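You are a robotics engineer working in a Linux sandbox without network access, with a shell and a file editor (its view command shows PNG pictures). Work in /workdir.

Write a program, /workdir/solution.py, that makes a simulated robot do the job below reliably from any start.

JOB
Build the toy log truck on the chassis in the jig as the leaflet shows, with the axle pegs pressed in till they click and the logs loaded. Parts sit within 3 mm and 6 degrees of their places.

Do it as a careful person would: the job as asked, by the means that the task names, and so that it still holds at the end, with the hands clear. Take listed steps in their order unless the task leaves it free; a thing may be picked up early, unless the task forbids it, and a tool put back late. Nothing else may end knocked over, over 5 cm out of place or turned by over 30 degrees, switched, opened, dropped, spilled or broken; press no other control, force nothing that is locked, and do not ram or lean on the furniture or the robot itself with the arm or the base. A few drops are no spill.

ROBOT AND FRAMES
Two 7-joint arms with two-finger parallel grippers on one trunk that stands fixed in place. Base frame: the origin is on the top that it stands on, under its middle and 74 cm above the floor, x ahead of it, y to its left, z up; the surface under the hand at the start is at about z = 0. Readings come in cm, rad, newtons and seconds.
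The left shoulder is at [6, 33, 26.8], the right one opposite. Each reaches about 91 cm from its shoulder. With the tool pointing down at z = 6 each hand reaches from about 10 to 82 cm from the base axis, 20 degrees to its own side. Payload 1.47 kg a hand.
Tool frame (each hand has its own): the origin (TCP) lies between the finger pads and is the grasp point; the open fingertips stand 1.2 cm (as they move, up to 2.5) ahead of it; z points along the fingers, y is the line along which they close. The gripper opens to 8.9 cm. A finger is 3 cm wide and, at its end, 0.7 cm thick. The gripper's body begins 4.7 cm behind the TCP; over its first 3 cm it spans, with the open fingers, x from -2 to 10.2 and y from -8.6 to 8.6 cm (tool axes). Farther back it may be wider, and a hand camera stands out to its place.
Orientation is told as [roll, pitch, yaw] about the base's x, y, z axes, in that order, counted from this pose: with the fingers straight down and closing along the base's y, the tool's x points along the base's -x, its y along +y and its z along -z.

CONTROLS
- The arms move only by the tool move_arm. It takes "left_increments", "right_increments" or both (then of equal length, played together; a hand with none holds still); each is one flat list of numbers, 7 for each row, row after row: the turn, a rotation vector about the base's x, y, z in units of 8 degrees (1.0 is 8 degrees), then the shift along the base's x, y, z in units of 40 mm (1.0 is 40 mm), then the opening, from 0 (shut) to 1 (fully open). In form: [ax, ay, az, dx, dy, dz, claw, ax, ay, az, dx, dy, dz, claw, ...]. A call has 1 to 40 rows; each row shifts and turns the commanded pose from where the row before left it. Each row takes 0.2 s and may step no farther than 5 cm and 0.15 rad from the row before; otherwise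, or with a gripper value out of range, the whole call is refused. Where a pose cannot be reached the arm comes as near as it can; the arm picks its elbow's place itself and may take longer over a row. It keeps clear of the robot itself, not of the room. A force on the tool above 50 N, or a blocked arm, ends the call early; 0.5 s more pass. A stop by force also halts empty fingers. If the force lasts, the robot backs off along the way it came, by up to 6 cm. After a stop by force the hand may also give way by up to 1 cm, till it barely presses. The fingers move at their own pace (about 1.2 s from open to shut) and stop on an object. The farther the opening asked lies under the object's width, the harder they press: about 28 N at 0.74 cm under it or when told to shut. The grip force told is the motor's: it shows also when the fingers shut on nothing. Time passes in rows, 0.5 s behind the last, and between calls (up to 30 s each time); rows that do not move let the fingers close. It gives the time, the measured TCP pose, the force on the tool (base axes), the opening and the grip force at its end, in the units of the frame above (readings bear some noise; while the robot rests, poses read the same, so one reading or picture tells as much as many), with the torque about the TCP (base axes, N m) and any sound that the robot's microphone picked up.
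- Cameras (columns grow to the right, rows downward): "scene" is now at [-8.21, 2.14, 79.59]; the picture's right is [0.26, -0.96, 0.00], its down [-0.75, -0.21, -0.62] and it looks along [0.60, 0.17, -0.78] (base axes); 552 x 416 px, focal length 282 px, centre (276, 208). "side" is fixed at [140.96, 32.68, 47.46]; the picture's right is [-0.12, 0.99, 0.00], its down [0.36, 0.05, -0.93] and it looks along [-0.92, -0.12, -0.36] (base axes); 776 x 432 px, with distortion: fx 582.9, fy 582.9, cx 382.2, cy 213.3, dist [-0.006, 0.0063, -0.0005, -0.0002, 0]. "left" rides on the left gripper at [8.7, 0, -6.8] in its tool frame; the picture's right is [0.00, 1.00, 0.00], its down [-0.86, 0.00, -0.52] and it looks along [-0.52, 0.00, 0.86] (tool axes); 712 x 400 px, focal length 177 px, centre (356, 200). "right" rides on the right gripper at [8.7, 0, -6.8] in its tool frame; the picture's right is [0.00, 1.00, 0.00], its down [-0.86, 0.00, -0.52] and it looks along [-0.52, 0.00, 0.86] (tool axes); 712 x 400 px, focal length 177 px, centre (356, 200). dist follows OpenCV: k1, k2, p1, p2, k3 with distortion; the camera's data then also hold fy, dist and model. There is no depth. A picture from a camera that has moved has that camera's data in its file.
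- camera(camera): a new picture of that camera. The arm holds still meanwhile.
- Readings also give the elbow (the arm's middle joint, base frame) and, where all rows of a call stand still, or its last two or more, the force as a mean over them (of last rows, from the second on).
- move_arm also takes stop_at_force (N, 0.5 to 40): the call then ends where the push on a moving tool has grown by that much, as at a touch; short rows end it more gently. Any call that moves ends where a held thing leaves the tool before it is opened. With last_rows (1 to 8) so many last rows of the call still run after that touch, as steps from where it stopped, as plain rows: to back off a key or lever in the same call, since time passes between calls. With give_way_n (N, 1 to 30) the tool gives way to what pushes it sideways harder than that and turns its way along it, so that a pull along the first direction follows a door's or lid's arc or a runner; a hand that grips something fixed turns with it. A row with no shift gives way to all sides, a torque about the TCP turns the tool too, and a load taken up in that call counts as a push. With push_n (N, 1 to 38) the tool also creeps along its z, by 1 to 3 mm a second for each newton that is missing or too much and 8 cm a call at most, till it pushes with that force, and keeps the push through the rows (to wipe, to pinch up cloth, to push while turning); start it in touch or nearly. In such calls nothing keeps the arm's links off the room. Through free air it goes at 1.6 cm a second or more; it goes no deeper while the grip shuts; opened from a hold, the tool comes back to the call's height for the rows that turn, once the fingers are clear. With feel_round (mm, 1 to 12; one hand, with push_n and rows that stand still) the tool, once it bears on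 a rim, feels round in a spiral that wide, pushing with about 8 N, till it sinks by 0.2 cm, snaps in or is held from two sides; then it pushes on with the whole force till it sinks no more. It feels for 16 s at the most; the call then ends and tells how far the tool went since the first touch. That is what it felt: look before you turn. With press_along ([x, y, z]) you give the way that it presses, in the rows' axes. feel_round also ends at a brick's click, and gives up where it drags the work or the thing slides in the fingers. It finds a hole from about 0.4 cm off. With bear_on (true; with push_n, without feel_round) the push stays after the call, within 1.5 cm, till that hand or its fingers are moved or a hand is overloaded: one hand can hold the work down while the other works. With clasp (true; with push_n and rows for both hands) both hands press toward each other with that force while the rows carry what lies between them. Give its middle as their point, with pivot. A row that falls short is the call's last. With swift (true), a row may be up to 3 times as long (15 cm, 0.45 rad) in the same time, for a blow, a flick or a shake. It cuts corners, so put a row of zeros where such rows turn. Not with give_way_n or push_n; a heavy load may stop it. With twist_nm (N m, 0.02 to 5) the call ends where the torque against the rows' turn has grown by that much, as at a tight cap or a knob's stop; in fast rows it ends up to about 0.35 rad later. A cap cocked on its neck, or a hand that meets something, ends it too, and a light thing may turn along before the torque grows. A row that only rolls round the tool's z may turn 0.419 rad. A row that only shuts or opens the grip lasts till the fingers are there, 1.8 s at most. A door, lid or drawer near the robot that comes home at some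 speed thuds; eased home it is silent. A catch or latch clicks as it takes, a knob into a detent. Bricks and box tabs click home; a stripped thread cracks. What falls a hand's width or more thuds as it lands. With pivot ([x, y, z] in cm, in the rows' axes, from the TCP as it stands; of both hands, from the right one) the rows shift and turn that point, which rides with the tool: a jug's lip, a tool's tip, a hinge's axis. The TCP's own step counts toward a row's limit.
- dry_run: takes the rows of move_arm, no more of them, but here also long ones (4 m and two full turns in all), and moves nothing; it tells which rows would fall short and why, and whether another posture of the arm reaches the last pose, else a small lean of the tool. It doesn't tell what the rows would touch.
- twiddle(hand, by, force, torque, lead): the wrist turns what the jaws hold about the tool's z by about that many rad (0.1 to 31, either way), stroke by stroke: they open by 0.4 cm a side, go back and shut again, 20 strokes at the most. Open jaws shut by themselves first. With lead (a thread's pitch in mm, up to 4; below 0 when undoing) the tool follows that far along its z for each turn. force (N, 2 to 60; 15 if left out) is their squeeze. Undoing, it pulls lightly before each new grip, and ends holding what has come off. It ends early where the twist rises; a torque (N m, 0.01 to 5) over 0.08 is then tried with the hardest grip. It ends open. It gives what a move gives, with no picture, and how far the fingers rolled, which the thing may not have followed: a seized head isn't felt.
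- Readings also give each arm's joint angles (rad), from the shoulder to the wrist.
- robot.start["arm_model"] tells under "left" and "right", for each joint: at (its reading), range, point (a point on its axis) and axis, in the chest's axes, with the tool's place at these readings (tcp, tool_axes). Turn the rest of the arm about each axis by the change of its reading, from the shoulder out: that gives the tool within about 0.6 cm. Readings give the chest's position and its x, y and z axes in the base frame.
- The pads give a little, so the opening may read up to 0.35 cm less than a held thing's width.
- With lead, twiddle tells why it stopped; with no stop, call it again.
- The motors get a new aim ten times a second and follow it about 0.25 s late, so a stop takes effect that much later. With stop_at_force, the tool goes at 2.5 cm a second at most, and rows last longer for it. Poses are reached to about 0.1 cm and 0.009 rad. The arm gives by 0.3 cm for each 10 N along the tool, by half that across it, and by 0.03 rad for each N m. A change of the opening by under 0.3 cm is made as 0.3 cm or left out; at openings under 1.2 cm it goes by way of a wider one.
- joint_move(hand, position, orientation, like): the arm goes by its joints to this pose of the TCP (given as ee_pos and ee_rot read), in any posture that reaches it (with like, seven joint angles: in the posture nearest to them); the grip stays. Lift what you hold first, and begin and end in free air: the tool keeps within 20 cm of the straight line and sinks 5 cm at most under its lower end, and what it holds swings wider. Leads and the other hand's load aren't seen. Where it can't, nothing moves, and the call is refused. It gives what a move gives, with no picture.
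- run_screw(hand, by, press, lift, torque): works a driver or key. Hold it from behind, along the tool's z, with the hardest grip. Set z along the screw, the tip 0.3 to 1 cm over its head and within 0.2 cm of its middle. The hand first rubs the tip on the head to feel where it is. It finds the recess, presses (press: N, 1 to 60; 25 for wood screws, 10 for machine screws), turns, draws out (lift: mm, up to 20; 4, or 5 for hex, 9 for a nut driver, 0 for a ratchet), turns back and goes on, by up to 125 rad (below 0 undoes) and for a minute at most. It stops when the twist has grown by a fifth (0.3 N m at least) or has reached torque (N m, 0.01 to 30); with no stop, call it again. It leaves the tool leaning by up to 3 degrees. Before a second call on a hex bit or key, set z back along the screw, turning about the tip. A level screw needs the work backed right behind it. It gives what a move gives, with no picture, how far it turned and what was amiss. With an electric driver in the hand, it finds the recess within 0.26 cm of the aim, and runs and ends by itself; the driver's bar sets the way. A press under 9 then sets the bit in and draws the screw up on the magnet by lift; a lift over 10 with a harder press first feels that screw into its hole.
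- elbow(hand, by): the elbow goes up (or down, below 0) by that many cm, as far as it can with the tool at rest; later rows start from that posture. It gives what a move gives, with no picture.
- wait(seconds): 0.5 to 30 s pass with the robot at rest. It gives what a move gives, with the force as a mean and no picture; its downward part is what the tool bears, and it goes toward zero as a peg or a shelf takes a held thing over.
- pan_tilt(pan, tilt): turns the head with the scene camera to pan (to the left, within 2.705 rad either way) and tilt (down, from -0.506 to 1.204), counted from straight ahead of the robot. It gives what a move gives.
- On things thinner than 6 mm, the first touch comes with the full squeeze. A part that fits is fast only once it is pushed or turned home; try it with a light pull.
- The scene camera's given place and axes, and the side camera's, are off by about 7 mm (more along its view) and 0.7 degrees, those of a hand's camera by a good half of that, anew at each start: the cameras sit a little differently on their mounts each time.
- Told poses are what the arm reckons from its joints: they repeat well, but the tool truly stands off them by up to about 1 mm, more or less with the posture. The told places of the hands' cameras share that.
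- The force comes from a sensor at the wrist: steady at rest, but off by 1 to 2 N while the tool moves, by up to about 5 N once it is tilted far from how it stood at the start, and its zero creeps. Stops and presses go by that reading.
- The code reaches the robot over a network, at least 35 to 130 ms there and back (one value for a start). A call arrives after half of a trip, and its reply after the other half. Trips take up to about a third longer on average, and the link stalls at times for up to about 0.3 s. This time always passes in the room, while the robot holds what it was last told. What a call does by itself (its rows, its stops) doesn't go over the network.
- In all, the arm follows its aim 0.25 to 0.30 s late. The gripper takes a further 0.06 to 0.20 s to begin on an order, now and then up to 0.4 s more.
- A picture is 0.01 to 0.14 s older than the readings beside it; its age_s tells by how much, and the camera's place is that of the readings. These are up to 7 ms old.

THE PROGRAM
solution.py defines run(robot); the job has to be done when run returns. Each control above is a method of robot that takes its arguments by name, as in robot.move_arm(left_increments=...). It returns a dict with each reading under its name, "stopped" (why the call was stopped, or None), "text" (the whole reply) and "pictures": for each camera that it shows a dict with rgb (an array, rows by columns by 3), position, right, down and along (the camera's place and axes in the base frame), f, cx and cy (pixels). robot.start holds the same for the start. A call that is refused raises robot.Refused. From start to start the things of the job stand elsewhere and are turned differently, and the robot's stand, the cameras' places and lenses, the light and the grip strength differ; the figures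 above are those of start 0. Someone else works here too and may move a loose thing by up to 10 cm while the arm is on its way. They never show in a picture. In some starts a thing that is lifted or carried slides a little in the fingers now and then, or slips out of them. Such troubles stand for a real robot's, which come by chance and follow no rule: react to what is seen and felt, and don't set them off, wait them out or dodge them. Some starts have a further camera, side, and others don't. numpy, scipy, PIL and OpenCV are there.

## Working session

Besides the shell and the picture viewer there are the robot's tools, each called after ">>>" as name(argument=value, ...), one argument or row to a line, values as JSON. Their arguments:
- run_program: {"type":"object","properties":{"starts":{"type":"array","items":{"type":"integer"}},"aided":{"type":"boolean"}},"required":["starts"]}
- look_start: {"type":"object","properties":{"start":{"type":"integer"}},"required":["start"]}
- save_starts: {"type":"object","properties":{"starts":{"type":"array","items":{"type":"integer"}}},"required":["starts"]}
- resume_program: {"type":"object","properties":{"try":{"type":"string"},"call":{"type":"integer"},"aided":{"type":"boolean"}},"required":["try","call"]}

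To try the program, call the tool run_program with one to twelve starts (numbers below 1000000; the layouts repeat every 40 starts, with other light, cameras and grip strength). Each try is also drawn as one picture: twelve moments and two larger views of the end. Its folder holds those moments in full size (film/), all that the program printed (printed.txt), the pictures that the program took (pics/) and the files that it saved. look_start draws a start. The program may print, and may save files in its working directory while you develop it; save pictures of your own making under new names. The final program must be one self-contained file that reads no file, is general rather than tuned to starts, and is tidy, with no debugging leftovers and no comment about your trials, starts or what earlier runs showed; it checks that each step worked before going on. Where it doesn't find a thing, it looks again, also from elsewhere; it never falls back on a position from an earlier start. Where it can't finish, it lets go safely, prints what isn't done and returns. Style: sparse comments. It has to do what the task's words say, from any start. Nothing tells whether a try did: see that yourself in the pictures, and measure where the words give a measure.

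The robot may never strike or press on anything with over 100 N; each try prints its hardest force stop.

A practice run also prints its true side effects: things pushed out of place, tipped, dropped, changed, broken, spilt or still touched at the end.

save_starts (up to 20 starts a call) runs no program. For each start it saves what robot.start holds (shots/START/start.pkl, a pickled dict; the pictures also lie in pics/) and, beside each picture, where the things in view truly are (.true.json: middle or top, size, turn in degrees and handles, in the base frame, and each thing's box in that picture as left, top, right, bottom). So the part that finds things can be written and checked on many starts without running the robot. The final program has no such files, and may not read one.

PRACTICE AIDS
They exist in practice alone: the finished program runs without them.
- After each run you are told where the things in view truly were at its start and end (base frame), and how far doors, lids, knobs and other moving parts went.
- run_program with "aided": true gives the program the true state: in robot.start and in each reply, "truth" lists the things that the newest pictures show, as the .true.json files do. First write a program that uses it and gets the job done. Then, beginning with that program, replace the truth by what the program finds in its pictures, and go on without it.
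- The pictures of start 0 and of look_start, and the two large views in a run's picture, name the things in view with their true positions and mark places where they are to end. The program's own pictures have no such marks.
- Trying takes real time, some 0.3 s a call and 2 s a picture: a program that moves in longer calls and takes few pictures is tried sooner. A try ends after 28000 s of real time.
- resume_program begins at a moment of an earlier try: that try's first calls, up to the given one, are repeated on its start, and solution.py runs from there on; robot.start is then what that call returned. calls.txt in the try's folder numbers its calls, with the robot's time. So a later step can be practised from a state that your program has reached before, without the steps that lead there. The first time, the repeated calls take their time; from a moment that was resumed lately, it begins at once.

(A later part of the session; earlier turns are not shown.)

>>> run_program(
  starts=[284,285,286,287,288,289,290,291,292,293,294,295],
)

```text
start 284: the program ran to its end; ended at 633 s after 451 calls; force stops 0; side effects: none; picture: runs/050_start284/film.png
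truly, at the start (base frame, cm): log truck cab middle [59.1, -4.8, 4.3], turned -139.0 degrees; walnut truck wheel middle [66.8, 8.8, 3.9], turned 45.0 degrees; walnut truck wheel middle [41.3, 34.2, 3.9], turned 45.0 degrees; walnut truck wheel middle [61.1, 3.1, 3.9], turned 45.0 degrees; walnut truck wheel middle [35.7, 28.6, 3.9], turned 45.0 degrees; red stake middle [72.1, 3.5, 4.3], turned 135.0 degrees; red stake middle [68.2, -0.4, 4.3], turned 135.0 degrees; red stake middle [76.0, -0.4, 4.3], turned 135.0 degrees; red stake middle [72.1, -4.2, 4.3], turned 135.0 degrees; oak toy log middle [31.2, 34.6, 2.5], turned 135.0 degrees; oak toy log middle [27.3, 38.5, 2.5], turned 135.0 degrees; oak toy log middle [39.3, 47.0, 2.5], turned 135.0 degrees; headed axle peg middle [74.9, 17.1, 3.2], turned -136.0 degrees; headed axle peg middle [49.6, 42.3, 3.2], turned -135.0 degrees; headed axle peg middle [71.3, 13.5, 3.2], turned -136.0 degrees; headed axle peg middle [46.1, 38.8, 3.2], turned -135.0 degrees
truly, at the end (base frame, cm): log truck cab middle [58.4, 25.9, 8.1], turned 135.0 degrees; walnut truck wheel middle [62.0, 23.0, 3.9], turned -135.0 degrees; walnut truck wheel middle [55.5, 29.5, 3.9], turned -135.0 degrees; walnut truck wheel middle [52.9, 14.0, 3.9], turned 45.0 degrees; walnut truck wheel middle [46.5, 20.4, 3.9], turned 46.0 degrees; red stake middle [51.2, 22.9, 6.8], turned 165.0 degrees; red stake middle [45.6, 17.3, 6.8], turned 165.0 degrees; red stake middle [55.5, 18.7, 6.8], turned -165.0 degrees; red stake middle [49.9, 13.0, 6.8], turned 120.0 degrees; oak toy log middle [51.4, 17.1, 6.3], turned 135.0 degrees; oak toy log middle [49.6, 19.0, 6.3], turned 135.0 degrees; oak toy log middle [50.6, 18.1, 8.1], turned 135.0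 degrees; headed axle peg middle [61.7, 23.3, 3.9], turned -135.0 degrees; headed axle peg middle [55.8, 29.2, 3.9], turned -135.0 degrees; headed axle peg middle [52.6, 14.2, 3.9], turned -135.0 degrees; headed axle peg middle [46.8, 20.0, 3.9], turned -135.0 degrees
The truck is built.

start 285: the program ran to its end; ended at 525 s after 399 calls; force stops 0; side effects: none; picture: runs/050_start285/film.png
truly, at the start (base frame, cm): log truck cab middle [84.6, 20.5, 4.1], turned -77.0 degrees; walnut truck wheel middle [66.8, 15.9, 3.9], turned 45.0 degrees; walnut truck wheel middle [41.3, 41.3, 3.9], turned 45.0 degrees; walnut truck wheel middle [61.1, 10.2, 3.9], turned 45.0 degrees; walnut truck wheel middle [35.7, 35.7, 3.9], turned 45.0 degrees; red stake middle [72.1, 10.6, 4.3], turned 135.0 degrees; red stake middle [68.2, 6.7, 4.3], turned 135.0 degrees; red stake middle [76.0, 6.7, 4.3], turned 135.0 degrees; red stake middle [72.1, 2.8, 4.3], turned 135.0 degrees; oak toy log middle [31.2, 41.7, 2.5], turned 135.0 degrees; oak toy log middle [27.3, 45.6, 2.5], turned 135.0 degrees; oak toy log middle [39.3, 54.0, 2.5], turned 135.0 degrees; headed axle peg middle [74.9, 24.1, 3.2], turned -136.0 degrees; headed axle peg middle [49.6, 49.4, 3.2], turned -135.0 degrees; headed axle peg middle [71.3, 20.6, 3.2], turned -136.0 degrees; headed axle peg middle [46.1, 45.9, 3.2], turned -135.0 degrees
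truly, at the end (base frame, cm): log truck cab middle [58.4, 32.9, 8.1], turned 135.0 degrees; walnut truck wheel middle [62.0, 30.1, 3.9], turned -135.0 degrees; walnut truck wheel middle [55.5, 36.5, 3.9], turned -135.0 degrees; walnut truck wheel middle [52.9, 21.0, 3.9], turned 45.0 degrees; walnut truck wheel middle [46.4, 27.5, 3.9], turned 45.0 degrees; red stake middle [51.2, 30.1, 6.8], turned 165.0 degrees; red stake middle [45.5, 24.5, 6.8], turned 150.0 degrees; red stake middle [55.5, 25.8, 6.8], turned 150.0 degrees; red stake middle [49.8, 20.2, 6.8], turned 165.0 degrees; oak toy log middle [51.4, 24.2, 6.3], turned 135.0 degrees; oak toy log middle [49.6, 26.1, 6.3], turned 135.0 degrees; oak toy log middle [50.4, 25.1, 8.0], turned 135.0 degrees; headed axle peg middle [61.7, 30.3, 3.9], turned -135.0 degrees; headed axle peg middle [55.9, 36.2, 3.9], turned -134.0 degrees; headed axle peg middle [52.6, 21.3, 3.9], turned -135.0 degrees; headed axle peg middle [46.7, 27.2, 3.9], turned -136.0 degrees
The truck is built.

start 286: the program ran to its end; ended at 732 s after 496 calls; force stops 0; side effects: none; picture: runs/050_start286/film.png
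truly, at the start (base frame, cm): log truck cab middle [76.2, 7.2, 4.3], turned 54.0 degrees; walnut truck wheel middle [66.8, 8.8, 3.9], turned 45.0 degrees; walnut truck wheel middle [41.3, 34.2, 3.9], turned 45.0 degrees; walnut truck wheel middle [61.1, 3.1, 3.9], turned 45.0 degrees; walnut truck wheel middle [35.7, 28.6, 3.9], turned 45.0 degrees; red stake middle [72.1, 3.5, 4.3], turned 135.0 degrees; red stake middle [68.2, -0.4, 4.3], turned 135.0 degrees; red stake middle [76.0, -0.4, 4.3], turned 135.0 degrees; red stake middle [72.1, -4.3, 4.3], turned 135.0 degrees; oak toy log middle [31.2, 34.6, 2.5], turned 135.0 degrees; oak toy log middle [27.3, 38.5, 2.5], turned 135.0 degrees; oak toy log middle [39.3, 47.0, 2.5], turned 135.0 degrees; headed axle peg middle [74.9, 17.0, 3.2], turned -136.0 degrees; headed axle peg middle [49.6, 42.3, 3.2], turned -135.0 degrees; headed axle peg middle [71.3, 13.5, 3.2], turned -136.0 degrees; headed axle peg middle [46.1, 38.8, 3.2], turned -135.0 degrees
truly, at the end (base frame, cm): log truck cab middle [58.4, 25.8, 8.1], turned 136.0 degrees; walnut truck wheel middle [62.0, 23.0, 3.9], turned -135.0 degrees; walnut truck wheel middle [55.6, 29.4, 3.9], turned -136.0 degrees; walnut truck wheel middle [52.9, 13.9, 3.9], turned 45.0 degrees; walnut truck wheel middle [46.5, 20.4, 3.9], turned 50.0 degrees; red stake middle [51.2, 22.9, 6.8], turned 165.0 degrees; red stake middle [45.6, 17.3, 6.8], turned 165.0 degrees; red stake middle [55.6, 18.6, 6.8], turned -164.0 degrees; red stake middle [50.0, 12.9, 6.8], turned 150.0 degrees; oak toy log middle [51.6, 17.0, 6.3], turned 135.0 degrees; oak toy log middle [49.7, 19.0, 6.3], turned 135.0 degrees; oak toy log middle [50.7, 18.0, 8.0], turned 135.0 degrees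; headed axle peg middle [52.6, 14.2, 3.9], turned -135.0 degrees; headed axle peg middle [46.8, 20.0, 3.9], turned -135.0 degrees; headed axle peg middle [55.9, 29.1, 3.9], turned 45.0 degrees; headed axle peg middle [61.7, 23.3, 3.9], turned 45.0 degrees
Setback: the peg sits badly in the fingers
The truck is built.

start 287: the program ran to its end; ended at 543 s after 416 calls; force stops 0; side effects: none; picture: runs/050_start287/film.png
truly, at the start (base frame, cm): log truck cab middle [65.7, 41.9, 2.9], turned 51.0 degrees; walnut truck wheel middle [66.8, 15.9, 3.9], turned 45.0 degrees; walnut truck wheel middle [41.3, 41.3, 3.9], turned 45.0 degrees; walnut truck wheel middle [61.1, 10.2, 3.9], turned 45.0 degrees; walnut truck wheel middle [35.7, 35.7, 3.9], turned 45.0 degrees; red stake middle [72.1, 10.6, 4.3], turned 135.0 degrees; red stake middle [68.2, 6.7, 4.3], turned 135.0 degrees; red stake middle [76.0, 6.7, 4.3], turned 135.0 degrees; red stake middle [72.1, 2.8, 4.3], turned 135.0 degrees; oak toy log middle [31.2, 41.7, 2.5], turned 135.0 degrees; oak toy log middle [27.3, 45.6, 2.5], turned 135.0 degrees; oak toy log middle [39.3, 54.0, 2.5], turned 135.0 degrees; headed axle peg middle [74.9, 24.1, 3.2], turned -136.0 degrees; headed axle peg middle [49.6, 49.4, 3.2], turned -135.0 degrees; headed axle peg middle [71.3, 20.6, 3.2], turned -136.0 degrees; headed axle peg middle [46.1, 45.9, 3.2], turned -135.0 degrees
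truly, at the end (base frame, cm): log truck cab middle [58.4, 33.0, 8.1], turned 136.0 degrees; walnut truck wheel middle [62.0, 30.1, 3.9], turned -133.0 degrees; walnut truck wheel middle [55.5, 36.5, 3.9], turned -135.0 degrees; walnut truck wheel middle [52.9, 21.0, 3.9], turned 45.0 degrees; walnut truck wheel middle [46.5, 27.4, 3.9], turned 50.0 degrees; red stake middle [51.2, 30.0, 6.8], turned 165.0 degrees; red stake middle [45.6, 24.3, 6.8], turned 150.0 degrees; red stake middle [55.6, 25.8, 6.8], turned 150.0 degrees; red stake middle [49.9, 20.1, 6.8], turned 165.0 degrees; oak toy log middle [51.5, 24.1, 6.3], turned 135.0 degrees; oak toy log middle [49.7, 25.9, 6.3], turned 136.0 degrees; oak toy log middle [50.6, 25.0, 8.1], turned 135.0 degrees; headed axle peg middle [61.7, 30.4, 3.9], turned -135.0 degrees; headed axle peg middle [55.8, 36.2, 3.9], turned -135.0 degrees; headed axle peg middle [52.7, 21.3, 3.9], turned -134.0 degrees; headed axle peg middle [46.8, 27.1, 3.9], turned -135.0 degrees
The truck is built.

start 288: the program ran to its end; ended at 700 s after 463 calls; force stops 0; side effects: none; picture: runs/050_start288/film.png
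truly, at the start (base frame, cm): log truck cab middle [63.0, -7.6, 4.3], turned 74.0 degrees; walnut truck wheel middle [66.8, 8.8, 3.9], turned 45.0 degrees; walnut truck wheel middle [41.3, 34.2, 3.9], turned 45.0 degrees; walnut truck wheel middle [61.1, 3.1, 3.9], turned 45.0 degrees; walnut truck wheel middle [35.7, 28.6, 3.9], turned 45.0 degrees; red stake middle [72.1, 3.5, 4.3], turned 135.0 degrees; red stake middle [68.2, -0.4, 4.3], turned 135.0 degrees; red stake middle [76.0, -0.4, 4.3], turned 135.0 degrees; red stake middle [72.1, -4.3, 4.3], turned 135.0 degrees; oak toy log middle [31.2, 34.6, 2.5], turned 135.0 degrees; oak toy log middle [27.3, 38.5, 2.5], turned 135.0 degrees; oak toy log middle [39.3, 47.0, 2.5], turned 135.0 degrees; headed axle peg middle [74.9, 17.0, 3.2], turned -136.0 degrees; headed axle peg middle [49.6, 42.3, 3.2], turned -135.0 degrees; headed axle peg middle [71.3, 13.5, 3.2], turned -136.0 degrees; headed axle peg middle [46.1, 38.8, 3.2], turned -135.0 degrees
truly, at the end (base frame, cm): log truck cab middle [63.0, -7.6, 4.3], turned 74.0 degrees; walnut truck wheel middle [62.1, 23.0, 3.9], turned -141.0 degrees; walnut truck wheel middle [55.5, 29.5, 3.9], turned -136.0 degrees; walnut truck wheel middle [52.9, 13.9, 3.9], turned 45.0 degrees; walnut truck wheel middle [46.4, 20.5, 3.9], turned 37.0 degrees; red stake middle [72.1, 3.5, 4.3], turned 135.0 degrees; red stake middle [68.2, -0.4, 4.3], turned 135.0 degrees; red stake middle [76.0, -0.4, 4.3], turned 135.0 degrees; red stake middle [72.1, -4.3, 4.3], turned 135.0 degrees; oak toy log middle [31.2, 34.6, 2.5], turned 135.0 degrees; oak toy log middle [27.3, 38.5, 2.5], turned 135.0 degrees; oak toy log middle [39.3, 47.0, 2.5], turned 135.0 degrees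; headed axle peg middle [74.8, 17.0, 3.2], turned -135.0 degrees; headed axle peg middle [49.6, 42.4, 3.2], turned -134.0 degrees; headed axle peg middle [53.9, 12.9, 3.8], turned -118.0 degrees; headed axle peg middle [46.1, 38.8, 3.2], turned -134.0 degrees
Setback: the peg did not click
Setback: the peg did not click
Setback: the peg did not click
Setback: the peg did not click
Setback: the peg did not click
Setback: the peg did not click
Not in place: 4 x peg, 4 x stake, 3 x log, 1 x cab

start 289: the program ran to its end; ended at 728 s after 508 calls; force stops 0; side effects: none; picture: runs/050_start289/film.png
truly, at the start (base frame, cm): log truck cab middle [85.5, 6.0, 4.3], turned 73.0 degrees; walnut truck wheel middle [66.8, 8.8, 3.9], turned 45.0 degrees; walnut truck wheel middle [41.3, 34.2, 3.9], turned 45.0 degrees; walnut truck wheel middle [61.1, 3.1, 3.9], turned 45.0 degrees; walnut truck wheel middle [35.7, 28.6, 3.9], turned 45.0 degrees; red stake middle [72.1, 3.5, 4.3], turned 135.0 degrees; red stake middle [68.2, -0.4, 4.3], turned 135.0 degrees; red stake middle [76.0, -0.4, 4.3], turned 135.0 degrees; red stake middle [72.1, -4.3, 4.3], turned 135.0 degrees; oak toy log middle [31.2, 34.6, 2.5], turned 135.0 degrees; oak toy log middle [27.3, 38.5, 2.5], turned 135.0 degrees; oak toy log middle [39.3, 47.0, 2.5], turned 135.0 degrees; headed axle peg middle [74.9, 17.0, 3.2], turned -136.0 degrees; headed axle peg middle [49.6, 42.3, 3.2], turned -135.0 degrees; headed axle peg middle [71.3, 13.5, 3.2], turned -136.0 degrees; headed axle peg middle [46.1, 38.8, 3.2], turned -135.0 degrees
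truly, at the end (base frame, cm): log truck cab middle [58.4, 25.8, 8.1], turned 135.0 degrees; walnut truck wheel middle [62.0, 23.0, 3.9], turned -135.0 degrees; walnut truck wheel middle [55.5, 29.4, 3.9], turned -135.0 degrees; walnut truck wheel middle [52.9, 13.9, 3.9], turned 45.0 degrees; walnut truck wheel middle [46.5, 20.4, 3.9], turned 47.0 degrees; red stake middle [51.2, 22.9, 6.8], turned 165.0 degrees; red stake middle [45.6, 17.3, 6.8], turned 166.0 degrees; red stake middle [55.5, 18.6, 6.8], turned -175.0 degrees; red stake middle [49.9, 13.0, 6.8], turned 151.0 degrees; oak toy log middle [51.5, 17.0, 6.3], turned 135.0 degrees; oak toy log middle [49.6, 18.9, 6.3], turned 135.0 degrees; oak toy log middle [50.5, 17.9, 8.0], turned 135.0 degrees; headed axle peg middle [61.7, 23.3, 3.9], turned -135.0 degrees; headed axle peg middle [55.8, 29.1, 3.9], turned -135.0 degrees; headed axle peg middle [52.6, 14.2, 3.9], turned -134.0 degrees; headed axle peg middle [46.8, 20.0, 3.9], turned -135.0 degrees
Setback: the wheel slipped out of the fingers
Setback: the wheel slipped out of the fingers
Setback: the stake slipped out of the fingers
The truck is built.

start 290: the program ran to its end; ended at 708 s after 460 calls; force stops 0; side effects: none; picture: runs/050_start290/film.png
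truly, at the start (base frame, cm): log truck cab middle [76.2, -7.1, 4.3], turned -156.0 degrees; walnut truck wheel middle [63.4, -8.8, 3.9], turned -135.0 degrees; walnut truck wheel middle [37.9, 16.7, 3.9], turned -135.0 degrees; walnut truck wheel middle [57.7, -14.5, 3.9], turned -135.0 degrees; walnut truck wheel middle [32.2, 11.0, 3.9], turned -135.0 degrees; red stake middle [68.6, -14.1, 4.3], turned 135.0 degrees; red stake middle [64.7, -18.0, 4.3], turned 135.0 degrees; red stake middle [72.5, -18.0, 4.3], turned 135.0 degrees; red stake middle [68.6, -21.9, 4.3], turned 135.0 degrees; oak toy log middle [27.7, 16.9, 2.5], turned 135.0 degrees; oak toy log middle [23.8, 20.8, 2.5], turned 135.0 degrees; oak toy log middle [35.8, 29.3, 2.5], turned 135.0 degrees; headed axle peg middle [71.3, -0.6, 3.2], turned -135.0 degrees; headed axle peg middle [46.1, 24.6, 3.2], turned 45.0 degrees; headed axle peg middle [67.8, -4.2, 3.2], turned -135.0 degrees; headed axle peg middle [42.5, 21.1, 3.2], turned 45.0 degrees
truly, at the end (base frame, cm): log truck cab middle [54.9, 8.2, 8.1], turned 135.0 degrees; walnut truck wheel middle [58.5, 5.3, 3.9], turned 45.0 degrees; walnut truck wheel middle [52.0, 11.8, 3.9], turned -135.0 degrees; walnut truck wheel middle [49.4, -3.7, 3.9], turned 45.0 degrees; walnut truck wheel middle [43.0, 2.7, 3.9], turned 45.0 degrees; red stake middle [47.7, 5.5, 6.8], turned -180.0 degrees; red stake middle [42.1, -0.3, 6.8], turned 90.0 degrees; red stake middle [52.1, 1.0, 6.8], turned -165.0 degrees; red stake middle [46.4, -4.6, 6.8], turned 90.0 degrees; oak toy log middle [48.0, -0.5, 6.3], turned 134.0 degrees; oak toy log middle [46.0, 1.3, 6.3], turned 135.0 degrees; oak toy log middle [46.9, 0.3, 8.0], turned 135.0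 degrees; headed axle peg middle [58.2, 5.7, 3.9], turned 46.0 degrees; headed axle peg middle [52.4, 11.5, 3.9], turned 45.0 degrees; headed axle peg middle [49.2, -3.4, 3.9], turned -135.0 degrees; headed axle peg middle [43.3, 2.4, 3.9], turned 45.0 degrees
The truck is built.

start 291: the program ran to its end; ended at 592 s after 425 calls; force stops 0; side effects: none; picture: runs/050_start291/film.png
truly, at the start (base frame, cm): log truck cab middle [56.6, 11.7, 4.3], turned 145.0 degrees; walnut truck wheel middle [66.8, 8.8, 3.9], turned 45.0 degrees; walnut truck wheel middle [41.3, 34.2, 3.9], turned 45.0 degrees; walnut truck wheel middle [61.1, 3.1, 3.9], turned 45.0 degrees; walnut truck wheel middle [35.7, 28.6, 3.9], turned 45.0 degrees; red stake middle [72.1, 3.5, 4.3], turned 135.0 degrees; red stake middle [68.2, -0.4, 4.3], turned 135.0 degrees; red stake middle [76.0, -0.4, 4.3], turned 135.0 degrees; red stake middle [72.1, -4.3, 4.3], turned 135.0 degrees; oak toy log middle [31.2, 34.6, 2.5], turned 135.0 degrees; oak toy log middle [27.3, 38.5, 2.5], turned 135.0 degrees; oak toy log middle [39.3, 47.0, 2.5], turned 135.0 degrees; headed axle peg middle [74.9, 17.0, 3.2], turned -136.0 degrees; headed axle peg middle [49.6, 42.3, 3.2], turned -135.0 degrees; headed axle peg middle [71.3, 13.5, 3.2], turned -136.0 degrees; headed axle peg middle [46.1, 38.8, 3.2], turned -135.0 degrees
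truly, at the end (base frame, cm): log truck cab middle [58.4, 25.9, 8.1], turned 135.0 degrees; walnut truck wheel middle [62.0, 23.0, 3.9], turned -135.0 degrees; walnut truck wheel middle [55.5, 29.4, 3.9], turned -135.0 degrees; walnut truck wheel middle [52.9, 13.9, 3.9], turned 45.0 degrees; walnut truck wheel middle [46.5, 20.4, 3.9], turned 45.0 degrees; red stake middle [51.3, 23.0, 6.8], turned 165.0 degrees; red stake middle [45.6, 17.3, 6.8], turned 165.0 degrees; red stake middle [55.6, 18.7, 6.8], turned -165.0 degrees; red stake middle [49.9, 13.1, 6.8], turned 150.0 degrees; oak toy log middle [51.5, 17.1, 6.3], turned 135.0 degrees; oak toy log middle [49.7, 19.0, 6.3], turned 135.0 degrees; oak toy log middle [50.6, 18.1, 8.0], turned 135.0 degrees; headed axle peg middle [61.7, 23.3, 3.9], turned -135.0 degrees; headed axle peg middle [55.9, 29.2, 3.9], turned -135.0 degrees; headed axle peg middle [52.7, 14.3, 3.9], turned -135.0 degrees; headed axle peg middle [46.8, 20.1, 3.9], turned -135.0 degrees
The truck is built.

start 292: the program ran to its end; ended at 568 s after 395 calls; force stops 0; side effects: none; picture: runs/050_start292/film.png
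truly, at the start (base frame, cm): log truck cab middle [66.0, -0.5, 4.3], turned -162.0 degrees; walnut truck wheel middle [66.8, 15.9, 3.9], turned 45.0 degrees; walnut truck wheel middle [41.3, 41.3, 3.9], turned 45.0 degrees; walnut truck wheel middle [61.1, 10.2, 3.9], turned 45.0 degrees; walnut truck wheel middle [35.7, 35.7, 3.9], turned 45.0 degrees; red stake middle [72.1, 10.6, 4.3], turned 135.0 degrees; red stake middle [68.2, 6.7, 4.3], turned 135.0 degrees; red stake middle [76.0, 6.7, 4.3], turned 135.0 degrees; red stake middle [72.1, 2.8, 4.3], turned 135.0 degrees; oak toy log middle [31.2, 41.7, 2.5], turned 135.0 degrees; oak toy log middle [27.3, 45.6, 2.5], turned 135.0 degrees; oak toy log middle [39.3, 54.0, 2.5], turned 135.0 degrees; headed axle peg middle [74.9, 24.1, 3.2], turned -136.0 degrees; headed axle peg middle [49.6, 49.4, 3.2], turned -135.0 degrees; headed axle peg middle [71.3, 20.6, 3.2], turned -136.0 degrees; headed axle peg middle [46.1, 45.9, 3.2], turned -135.0 degrees
truly, at the end (base frame, cm): log truck cab middle [58.4, 32.9, 8.1], turned 135.0 degrees; walnut truck wheel middle [62.0, 30.1, 3.9], turned -135.0 degrees; walnut truck wheel middle [55.5, 36.5, 3.9], turned -135.0 degrees; walnut truck wheel middle [52.9, 21.0, 3.9], turned 45.0 degrees; walnut truck wheel middle [46.5, 27.4, 3.9], turned 45.0 degrees; red stake middle [51.2, 30.0, 6.8], turned 165.0 degrees; red stake middle [45.6, 24.3, 6.8], turned 150.0 degrees; red stake middle [55.6, 25.8, 6.8], turned 150.0 degrees; red stake middle [49.9, 20.0, 6.8], turned 165.0 degrees; oak toy log middle [51.5, 24.2, 6.3], turned 135.0 degrees; oak toy log middle [49.8, 26.0, 6.3], turned 136.0 degrees; oak toy log middle [50.6, 25.1, 8.1], turned 135.0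 degrees; headed axle peg middle [61.7, 30.4, 3.9], turned -135.0 degrees; headed axle peg middle [55.8, 36.2, 3.9], turned -135.0 degrees; headed axle peg middle [52.6, 21.3, 3.9], turned -134.0 degrees; headed axle peg middle [46.8, 27.1, 3.9], turned -135.0 degrees
The truck is built.

start 293: the program ran to its end; ended at 573 s after 429 calls; force stops 0; side effects: none; picture: runs/050_start293/film.png
truly, at the start (base frame, cm): log truck cab middle [53.3, 12.7, 4.3], turned -6.0 degrees; walnut truck wheel middle [66.8, 15.9, 3.9], turned 45.0 degrees; walnut truck wheel middle [41.3, 41.3, 3.9], turned 45.0 degrees; walnut truck wheel middle [61.1, 10.2, 3.9], turned 45.0 degrees; walnut truck wheel middle [35.7, 35.7, 3.9], turned 45.0 degrees; red stake middle [72.1, 10.6, 4.3], turned 135.0 degrees; red stake middle [68.2, 6.7, 4.3], turned 135.0 degrees; red stake middle [76.0, 6.7, 4.3], turned 135.0 degrees; red stake middle [72.1, 2.8, 4.3], turned 135.0 degrees; oak toy log middle [31.2, 41.7, 2.5], turned 135.0 degrees; oak toy log middle [27.3, 45.6, 2.5], turned 135.0 degrees; oak toy log middle [39.3, 54.0, 2.5], turned 135.0 degrees; headed axle peg middle [74.9, 24.1, 3.2], turned -136.0 degrees; headed axle peg middle [49.6, 49.4, 3.2], turned -135.0 degrees; headed axle peg middle [71.3, 20.6, 3.2], turned -136.0 degrees; headed axle peg middle [46.1, 45.9, 3.2], turned -135.0 degrees
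truly, at the end (base frame, cm): log truck cab middle [58.4, 33.0, 8.1], turned 135.0 degrees; walnut truck wheel middle [62.0, 30.1, 3.9], turned -135.0 degrees; walnut truck wheel middle [55.6, 36.5, 3.9], turned -136.0 degrees; walnut truck wheel middle [52.9, 21.0, 3.9], turned 45.0 degrees; walnut truck wheel middle [46.5, 27.4, 3.9], turned 46.0 degrees; red stake middle [51.2, 30.1, 6.8], turned 165.0 degrees; red stake middle [45.6, 24.4, 6.8], turned 150.0 degrees; red stake middle [55.5, 25.8, 6.8], turned 150.0 degrees; red stake middle [49.9, 20.1, 6.8], turned 165.0 degrees; oak toy log middle [51.4, 24.1, 6.3], turned 135.0 degrees; oak toy log middle [49.6, 26.1, 6.3], turned 135.0 degrees; oak toy log middle [50.6, 25.2, 8.0], turned 135.0 degrees; headed axle peg middle [61.7, 30.4, 3.9], turned -135.0 degrees; headed axle peg middle [55.9, 36.2, 3.9], turned -135.0 degrees; headed axle peg middle [52.6, 21.3, 3.9], turned -134.0 degrees; headed axle peg middle [46.8, 27.1, 3.9], turned -135.0 degrees
The truck is built.

start 294: the program ran to its end; ended at 629 s after 470 calls; force stops 0; side effects: none; picture: runs/050_start294/film.png
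truly, at the start (base frame, cm): log truck cab middle [51.9, -3.9, 4.3], turned 156.0 degrees; walnut truck wheel middle [59.7, -5.4, 3.9], turned 45.0 degrees; walnut truck wheel middle [34.3, 20.1, 3.9], turned 45.0 degrees; walnut truck wheel middle [54.0, -11.0, 3.9], turned 45.0 degrees; walnut truck wheel middle [28.6, 14.4, 3.9], turned 45.0 degrees; red stake middle [65.1, -10.6, 4.3], turned 135.0 degrees; red stake middle [61.2, -14.5, 4.3], turned 135.0 degrees; red stake middle [68.9, -14.5, 4.3], turned 135.0 degrees; red stake middle [65.0, -18.4, 4.3], turned 135.0 degrees; oak toy log middle [24.1, 20.5, 2.5], turned 135.0 degrees; oak toy log middle [20.2, 24.3, 2.5], turned 135.0 degrees; oak toy log middle [32.2, 32.8, 2.5], turned 135.0 degrees; headed axle peg middle [67.8, 2.9, 3.2], turned -136.0 degrees; headed axle peg middle [42.5, 28.2, 3.2], turned -135.0 degrees; headed axle peg middle [64.2, -0.6, 3.2], turned -136.0 degrees; headed axle peg middle [39.0, 24.6, 3.2], turned -135.0 degrees
truly, at the end (base frame, cm): log truck cab middle [51.3, 11.7, 8.1], turned 135.0 degrees; walnut truck wheel middle [54.9, 8.8, 3.9], turned -135.0 degrees; walnut truck wheel middle [48.5, 15.3, 3.9], turned -135.0 degrees; walnut truck wheel middle [45.9, -0.2, 3.9], turned 45.0 degrees; walnut truck wheel middle [39.4, 6.2, 3.9], turned 46.0 degrees; red stake middle [44.1, 8.8, 6.8], turned 150.0 degrees; red stake middle [38.5, 3.2, 6.8], turned 120.0 degrees; red stake middle [48.4, 4.5, 6.8], turned -180.0 degrees; red stake middle [42.8, -1.2, 6.8], turned 90.0 degrees; oak toy log middle [42.5, 4.8, 6.3], turned 135.0 degrees; oak toy log middle [43.5, 4.0, 8.1], turned -45.0 degrees; oak toy log middle [44.3, 2.9, 6.3], turned 135.0 degrees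; headed axle peg middle [54.6, 9.1, 3.9], turned -135.0 degrees; headed axle peg middle [48.8, 14.9, 3.9], turned -135.0 degrees; headed axle peg middle [45.5, 0.1, 3.9], turned -134.0 degrees; headed axle peg middle [39.7, 5.9, 3.9], turned -135.0 degrees
The truck is built.

start 295: the program ran to its end; ended at 576 s after 408 calls; force stops 0; side effects: none; picture: runs/050_start295/film.png
truly, at the start (base frame, cm): log truck cab middle [63.0, -6.6, 4.3], turned 75.0 degrees; walnut truck wheel middle [66.8, 8.8, 3.9], turned 45.0 degrees; walnut truck wheel middle [41.3, 34.2, 3.9], turned 45.0 degrees; walnut truck wheel middle [61.1, 3.1, 3.9], turned 45.0 degrees; walnut truck wheel middle [35.7, 28.6, 3.9], turned 45.0 degrees; red stake middle [72.1, 3.5, 4.3], turned 135.0 degrees; red stake middle [68.2, -0.4, 4.3], turned 135.0 degrees; red stake middle [76.0, -0.4, 4.3], turned 135.0 degrees; red stake middle [72.1, -4.3, 4.3], turned 135.0 degrees; oak toy log middle [31.2, 34.6, 2.5], turned 135.0 degrees; oak toy log middle [27.3, 38.5, 2.5], turned 135.0 degrees; oak toy log middle [39.3, 47.0, 2.5], turned 135.0 degrees; headed axle peg middle [74.9, 17.0, 3.2], turned -136.0 degrees; headed axle peg middle [49.6, 42.3, 3.2], turned -135.0 degrees; headed axle peg middle [71.3, 13.5, 3.2], turned -136.0 degrees; headed axle peg middle [46.1, 38.8, 3.2], turned -135.0 degrees
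truly, at the end (base frame, cm): log truck cab middle [58.4, 25.9, 8.1], turned 135.0 degrees; walnut truck wheel middle [62.0, 23.0, 3.9], turned -135.0 degrees; walnut truck wheel middle [55.5, 29.4, 3.9], turned -135.0 degrees; walnut truck wheel middle [52.9, 14.0, 3.9], turned 45.0 degrees; walnut truck wheel middle [46.5, 20.4, 3.9], turned 45.0 degrees; red stake middle [51.3, 23.0, 6.8], turned 165.0 degrees; red stake middle [45.6, 17.4, 6.8], turned 165.0 degrees; red stake middle [55.6, 18.7, 6.8], turned -165.0 degrees; red stake middle [50.0, 13.1, 6.8], turned 120.0 degrees; oak toy log middle [51.6, 17.0, 6.3], turned 135.0 degrees; oak toy log middle [49.7, 18.9, 6.3], turned 135.0 degrees; oak toy log middle [50.6, 18.0, 8.0], turned 135.0 degrees; headed axle peg middle [61.7, 23.3, 3.9], turned -135.0 degrees; headed axle peg middle [55.9, 29.2, 3.9], turned -135.0 degrees; headed axle peg middle [52.6, 14.3, 3.9], turned -135.0 degrees; headed axle peg middle [46.8, 20.1, 3.9], turned -135.0 degrees
The truck is built.
```

```bash
cd /workdir; ls runs/050_start288 | head; ls runs/050_start288/pics | wc -l; cat runs/050_start288/printed.txt; sed -n 100,220p runs/050_start288/calls.txt | cut -c1-200
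```

```text
calls.txt
film
film.png
pics
printed.txt
solution.py
224
Setback: the peg did not click
Setback: the peg did not click
Setback: the peg did not click
Setback: the peg did not click
Setback: the peg did not click
Setback: the peg did not click
Not in place: 4 x peg, 4 x stake, 3 x log, 1 x cab
100 149.9 s camera
101 151.3 s move_arm
102 152.7 s move_arm
103 153.6 s move_arm
104 154.4 s move_arm
105 155.8 s move_arm
106 155.9 s camera
107 158.1 s move_arm
108 159.2 s move_arm
109 159.3 s camera
110 160.2 s move_arm
111 161.0 s move_arm
112 161.9 s move_arm
113 163.3 s move_arm
114 164.2 s move_arm
115 165.2 s move_arm
116 166.5 s move_arm
117 166.6 s camera
118 169.8 s move_arm
119 170.8 s move_arm
120 170.9 s camera
121 173.4 s move_arm
122 174.2 s move_arm
123 176.2 s move_arm
124 178.9 s move_arm
125 180.1 s move_arm
126 180.2 s camera
127 181.2 s move_arm
128 182.1 s move_arm
129 184.9 s move_arm
130 185.7 s move_arm
131 186.6 s move_arm
132 187.4 s move_arm
133 188.3 s move_arm
134 189.3 s move_arm
135 190.6 s move_arm
136 190.7 s camera
137 192.5 s move_arm
138 196.2 s move_arm
139 198.6 s move_arm
140 199.4 s move_arm
141 200.3 s move_arm
142 201.1 s move_arm
143 202.3 s move_arm
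144 203.5 s move_arm
145 205.0 s move_arm
146 206.2 s move_arm
147 207.1 s move_arm
148 211.1 s move_arm
149 211.2 s camera
150 216.3 s move_arm
151 217.7 s move_arm
152 217.8 s camera
153 222.1 s move_arm
154 223.1 s move_arm
155 223.2 s camera
156 227.4 s move_arm
157 228.7 s move_arm
158 230.9 s joint_move
159 232.1 s move_arm
160 232.2 s camera
161 236.1 s move_arm
162 236.2 s camera
163 241.0 s move_arm
164 242.2 s move_arm
165 242.4 s camera
166 243.8 s move_arm
167 244.9 s move_arm
168 245.0 s camera
169 247.1 s move_arm
170 247.2 s camera
171 250.4 s move_arm
172 251.5 s move_arm
173 251.6 s camera
174 253.7 s move_arm
175 253.8 s camera
176 255.5 s move_arm
177 256.6 s move_arm
178 256.7 s camera
179 264.7 s move_arm
180 264.8 s camera
181 266.9 s move_arm
182 267.0 s camera
183 268.9 s move_arm
184 269.9 s move_arm
185 270.0 s camera
186 275.0 s move_arm
187 276.0 s move_arm
188 276.2 s camera
189 278.7 s move_arm
190 280.1 s move_arm
191 281.4 s move_arm
192 282.2 s move_arm
193 283.0 s move_arm
194 283.9 s move_arm
195 284.7 s move_arm
196 285.6 s move_arm
197 286.6 s move_arm
198 287.8 s move_arm
199 287.9 s camera
200 289.3 s move_arm
201 293.2 s move_arm
202 295.5 s move_arm
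203 296.4 s move_arm
204 297.2 s move_arm
205 298.0 s move_arm
206 299.3 s move_arm
207 300.3 s move_arm
208 301.9 s move_arm
209 303.4 s move_arm
210 304.2 s move_arm
211 307.9 s move_arm
212 308.0 s camera
213 312.9 s move_arm
214 314.3 s move_arm
215 314.5 s camera
216 318.6 s move_arm
217 319.6 s move_arm
218 319.8 s camera
219 323.9 s move_arm
220 324.0 s camera
```

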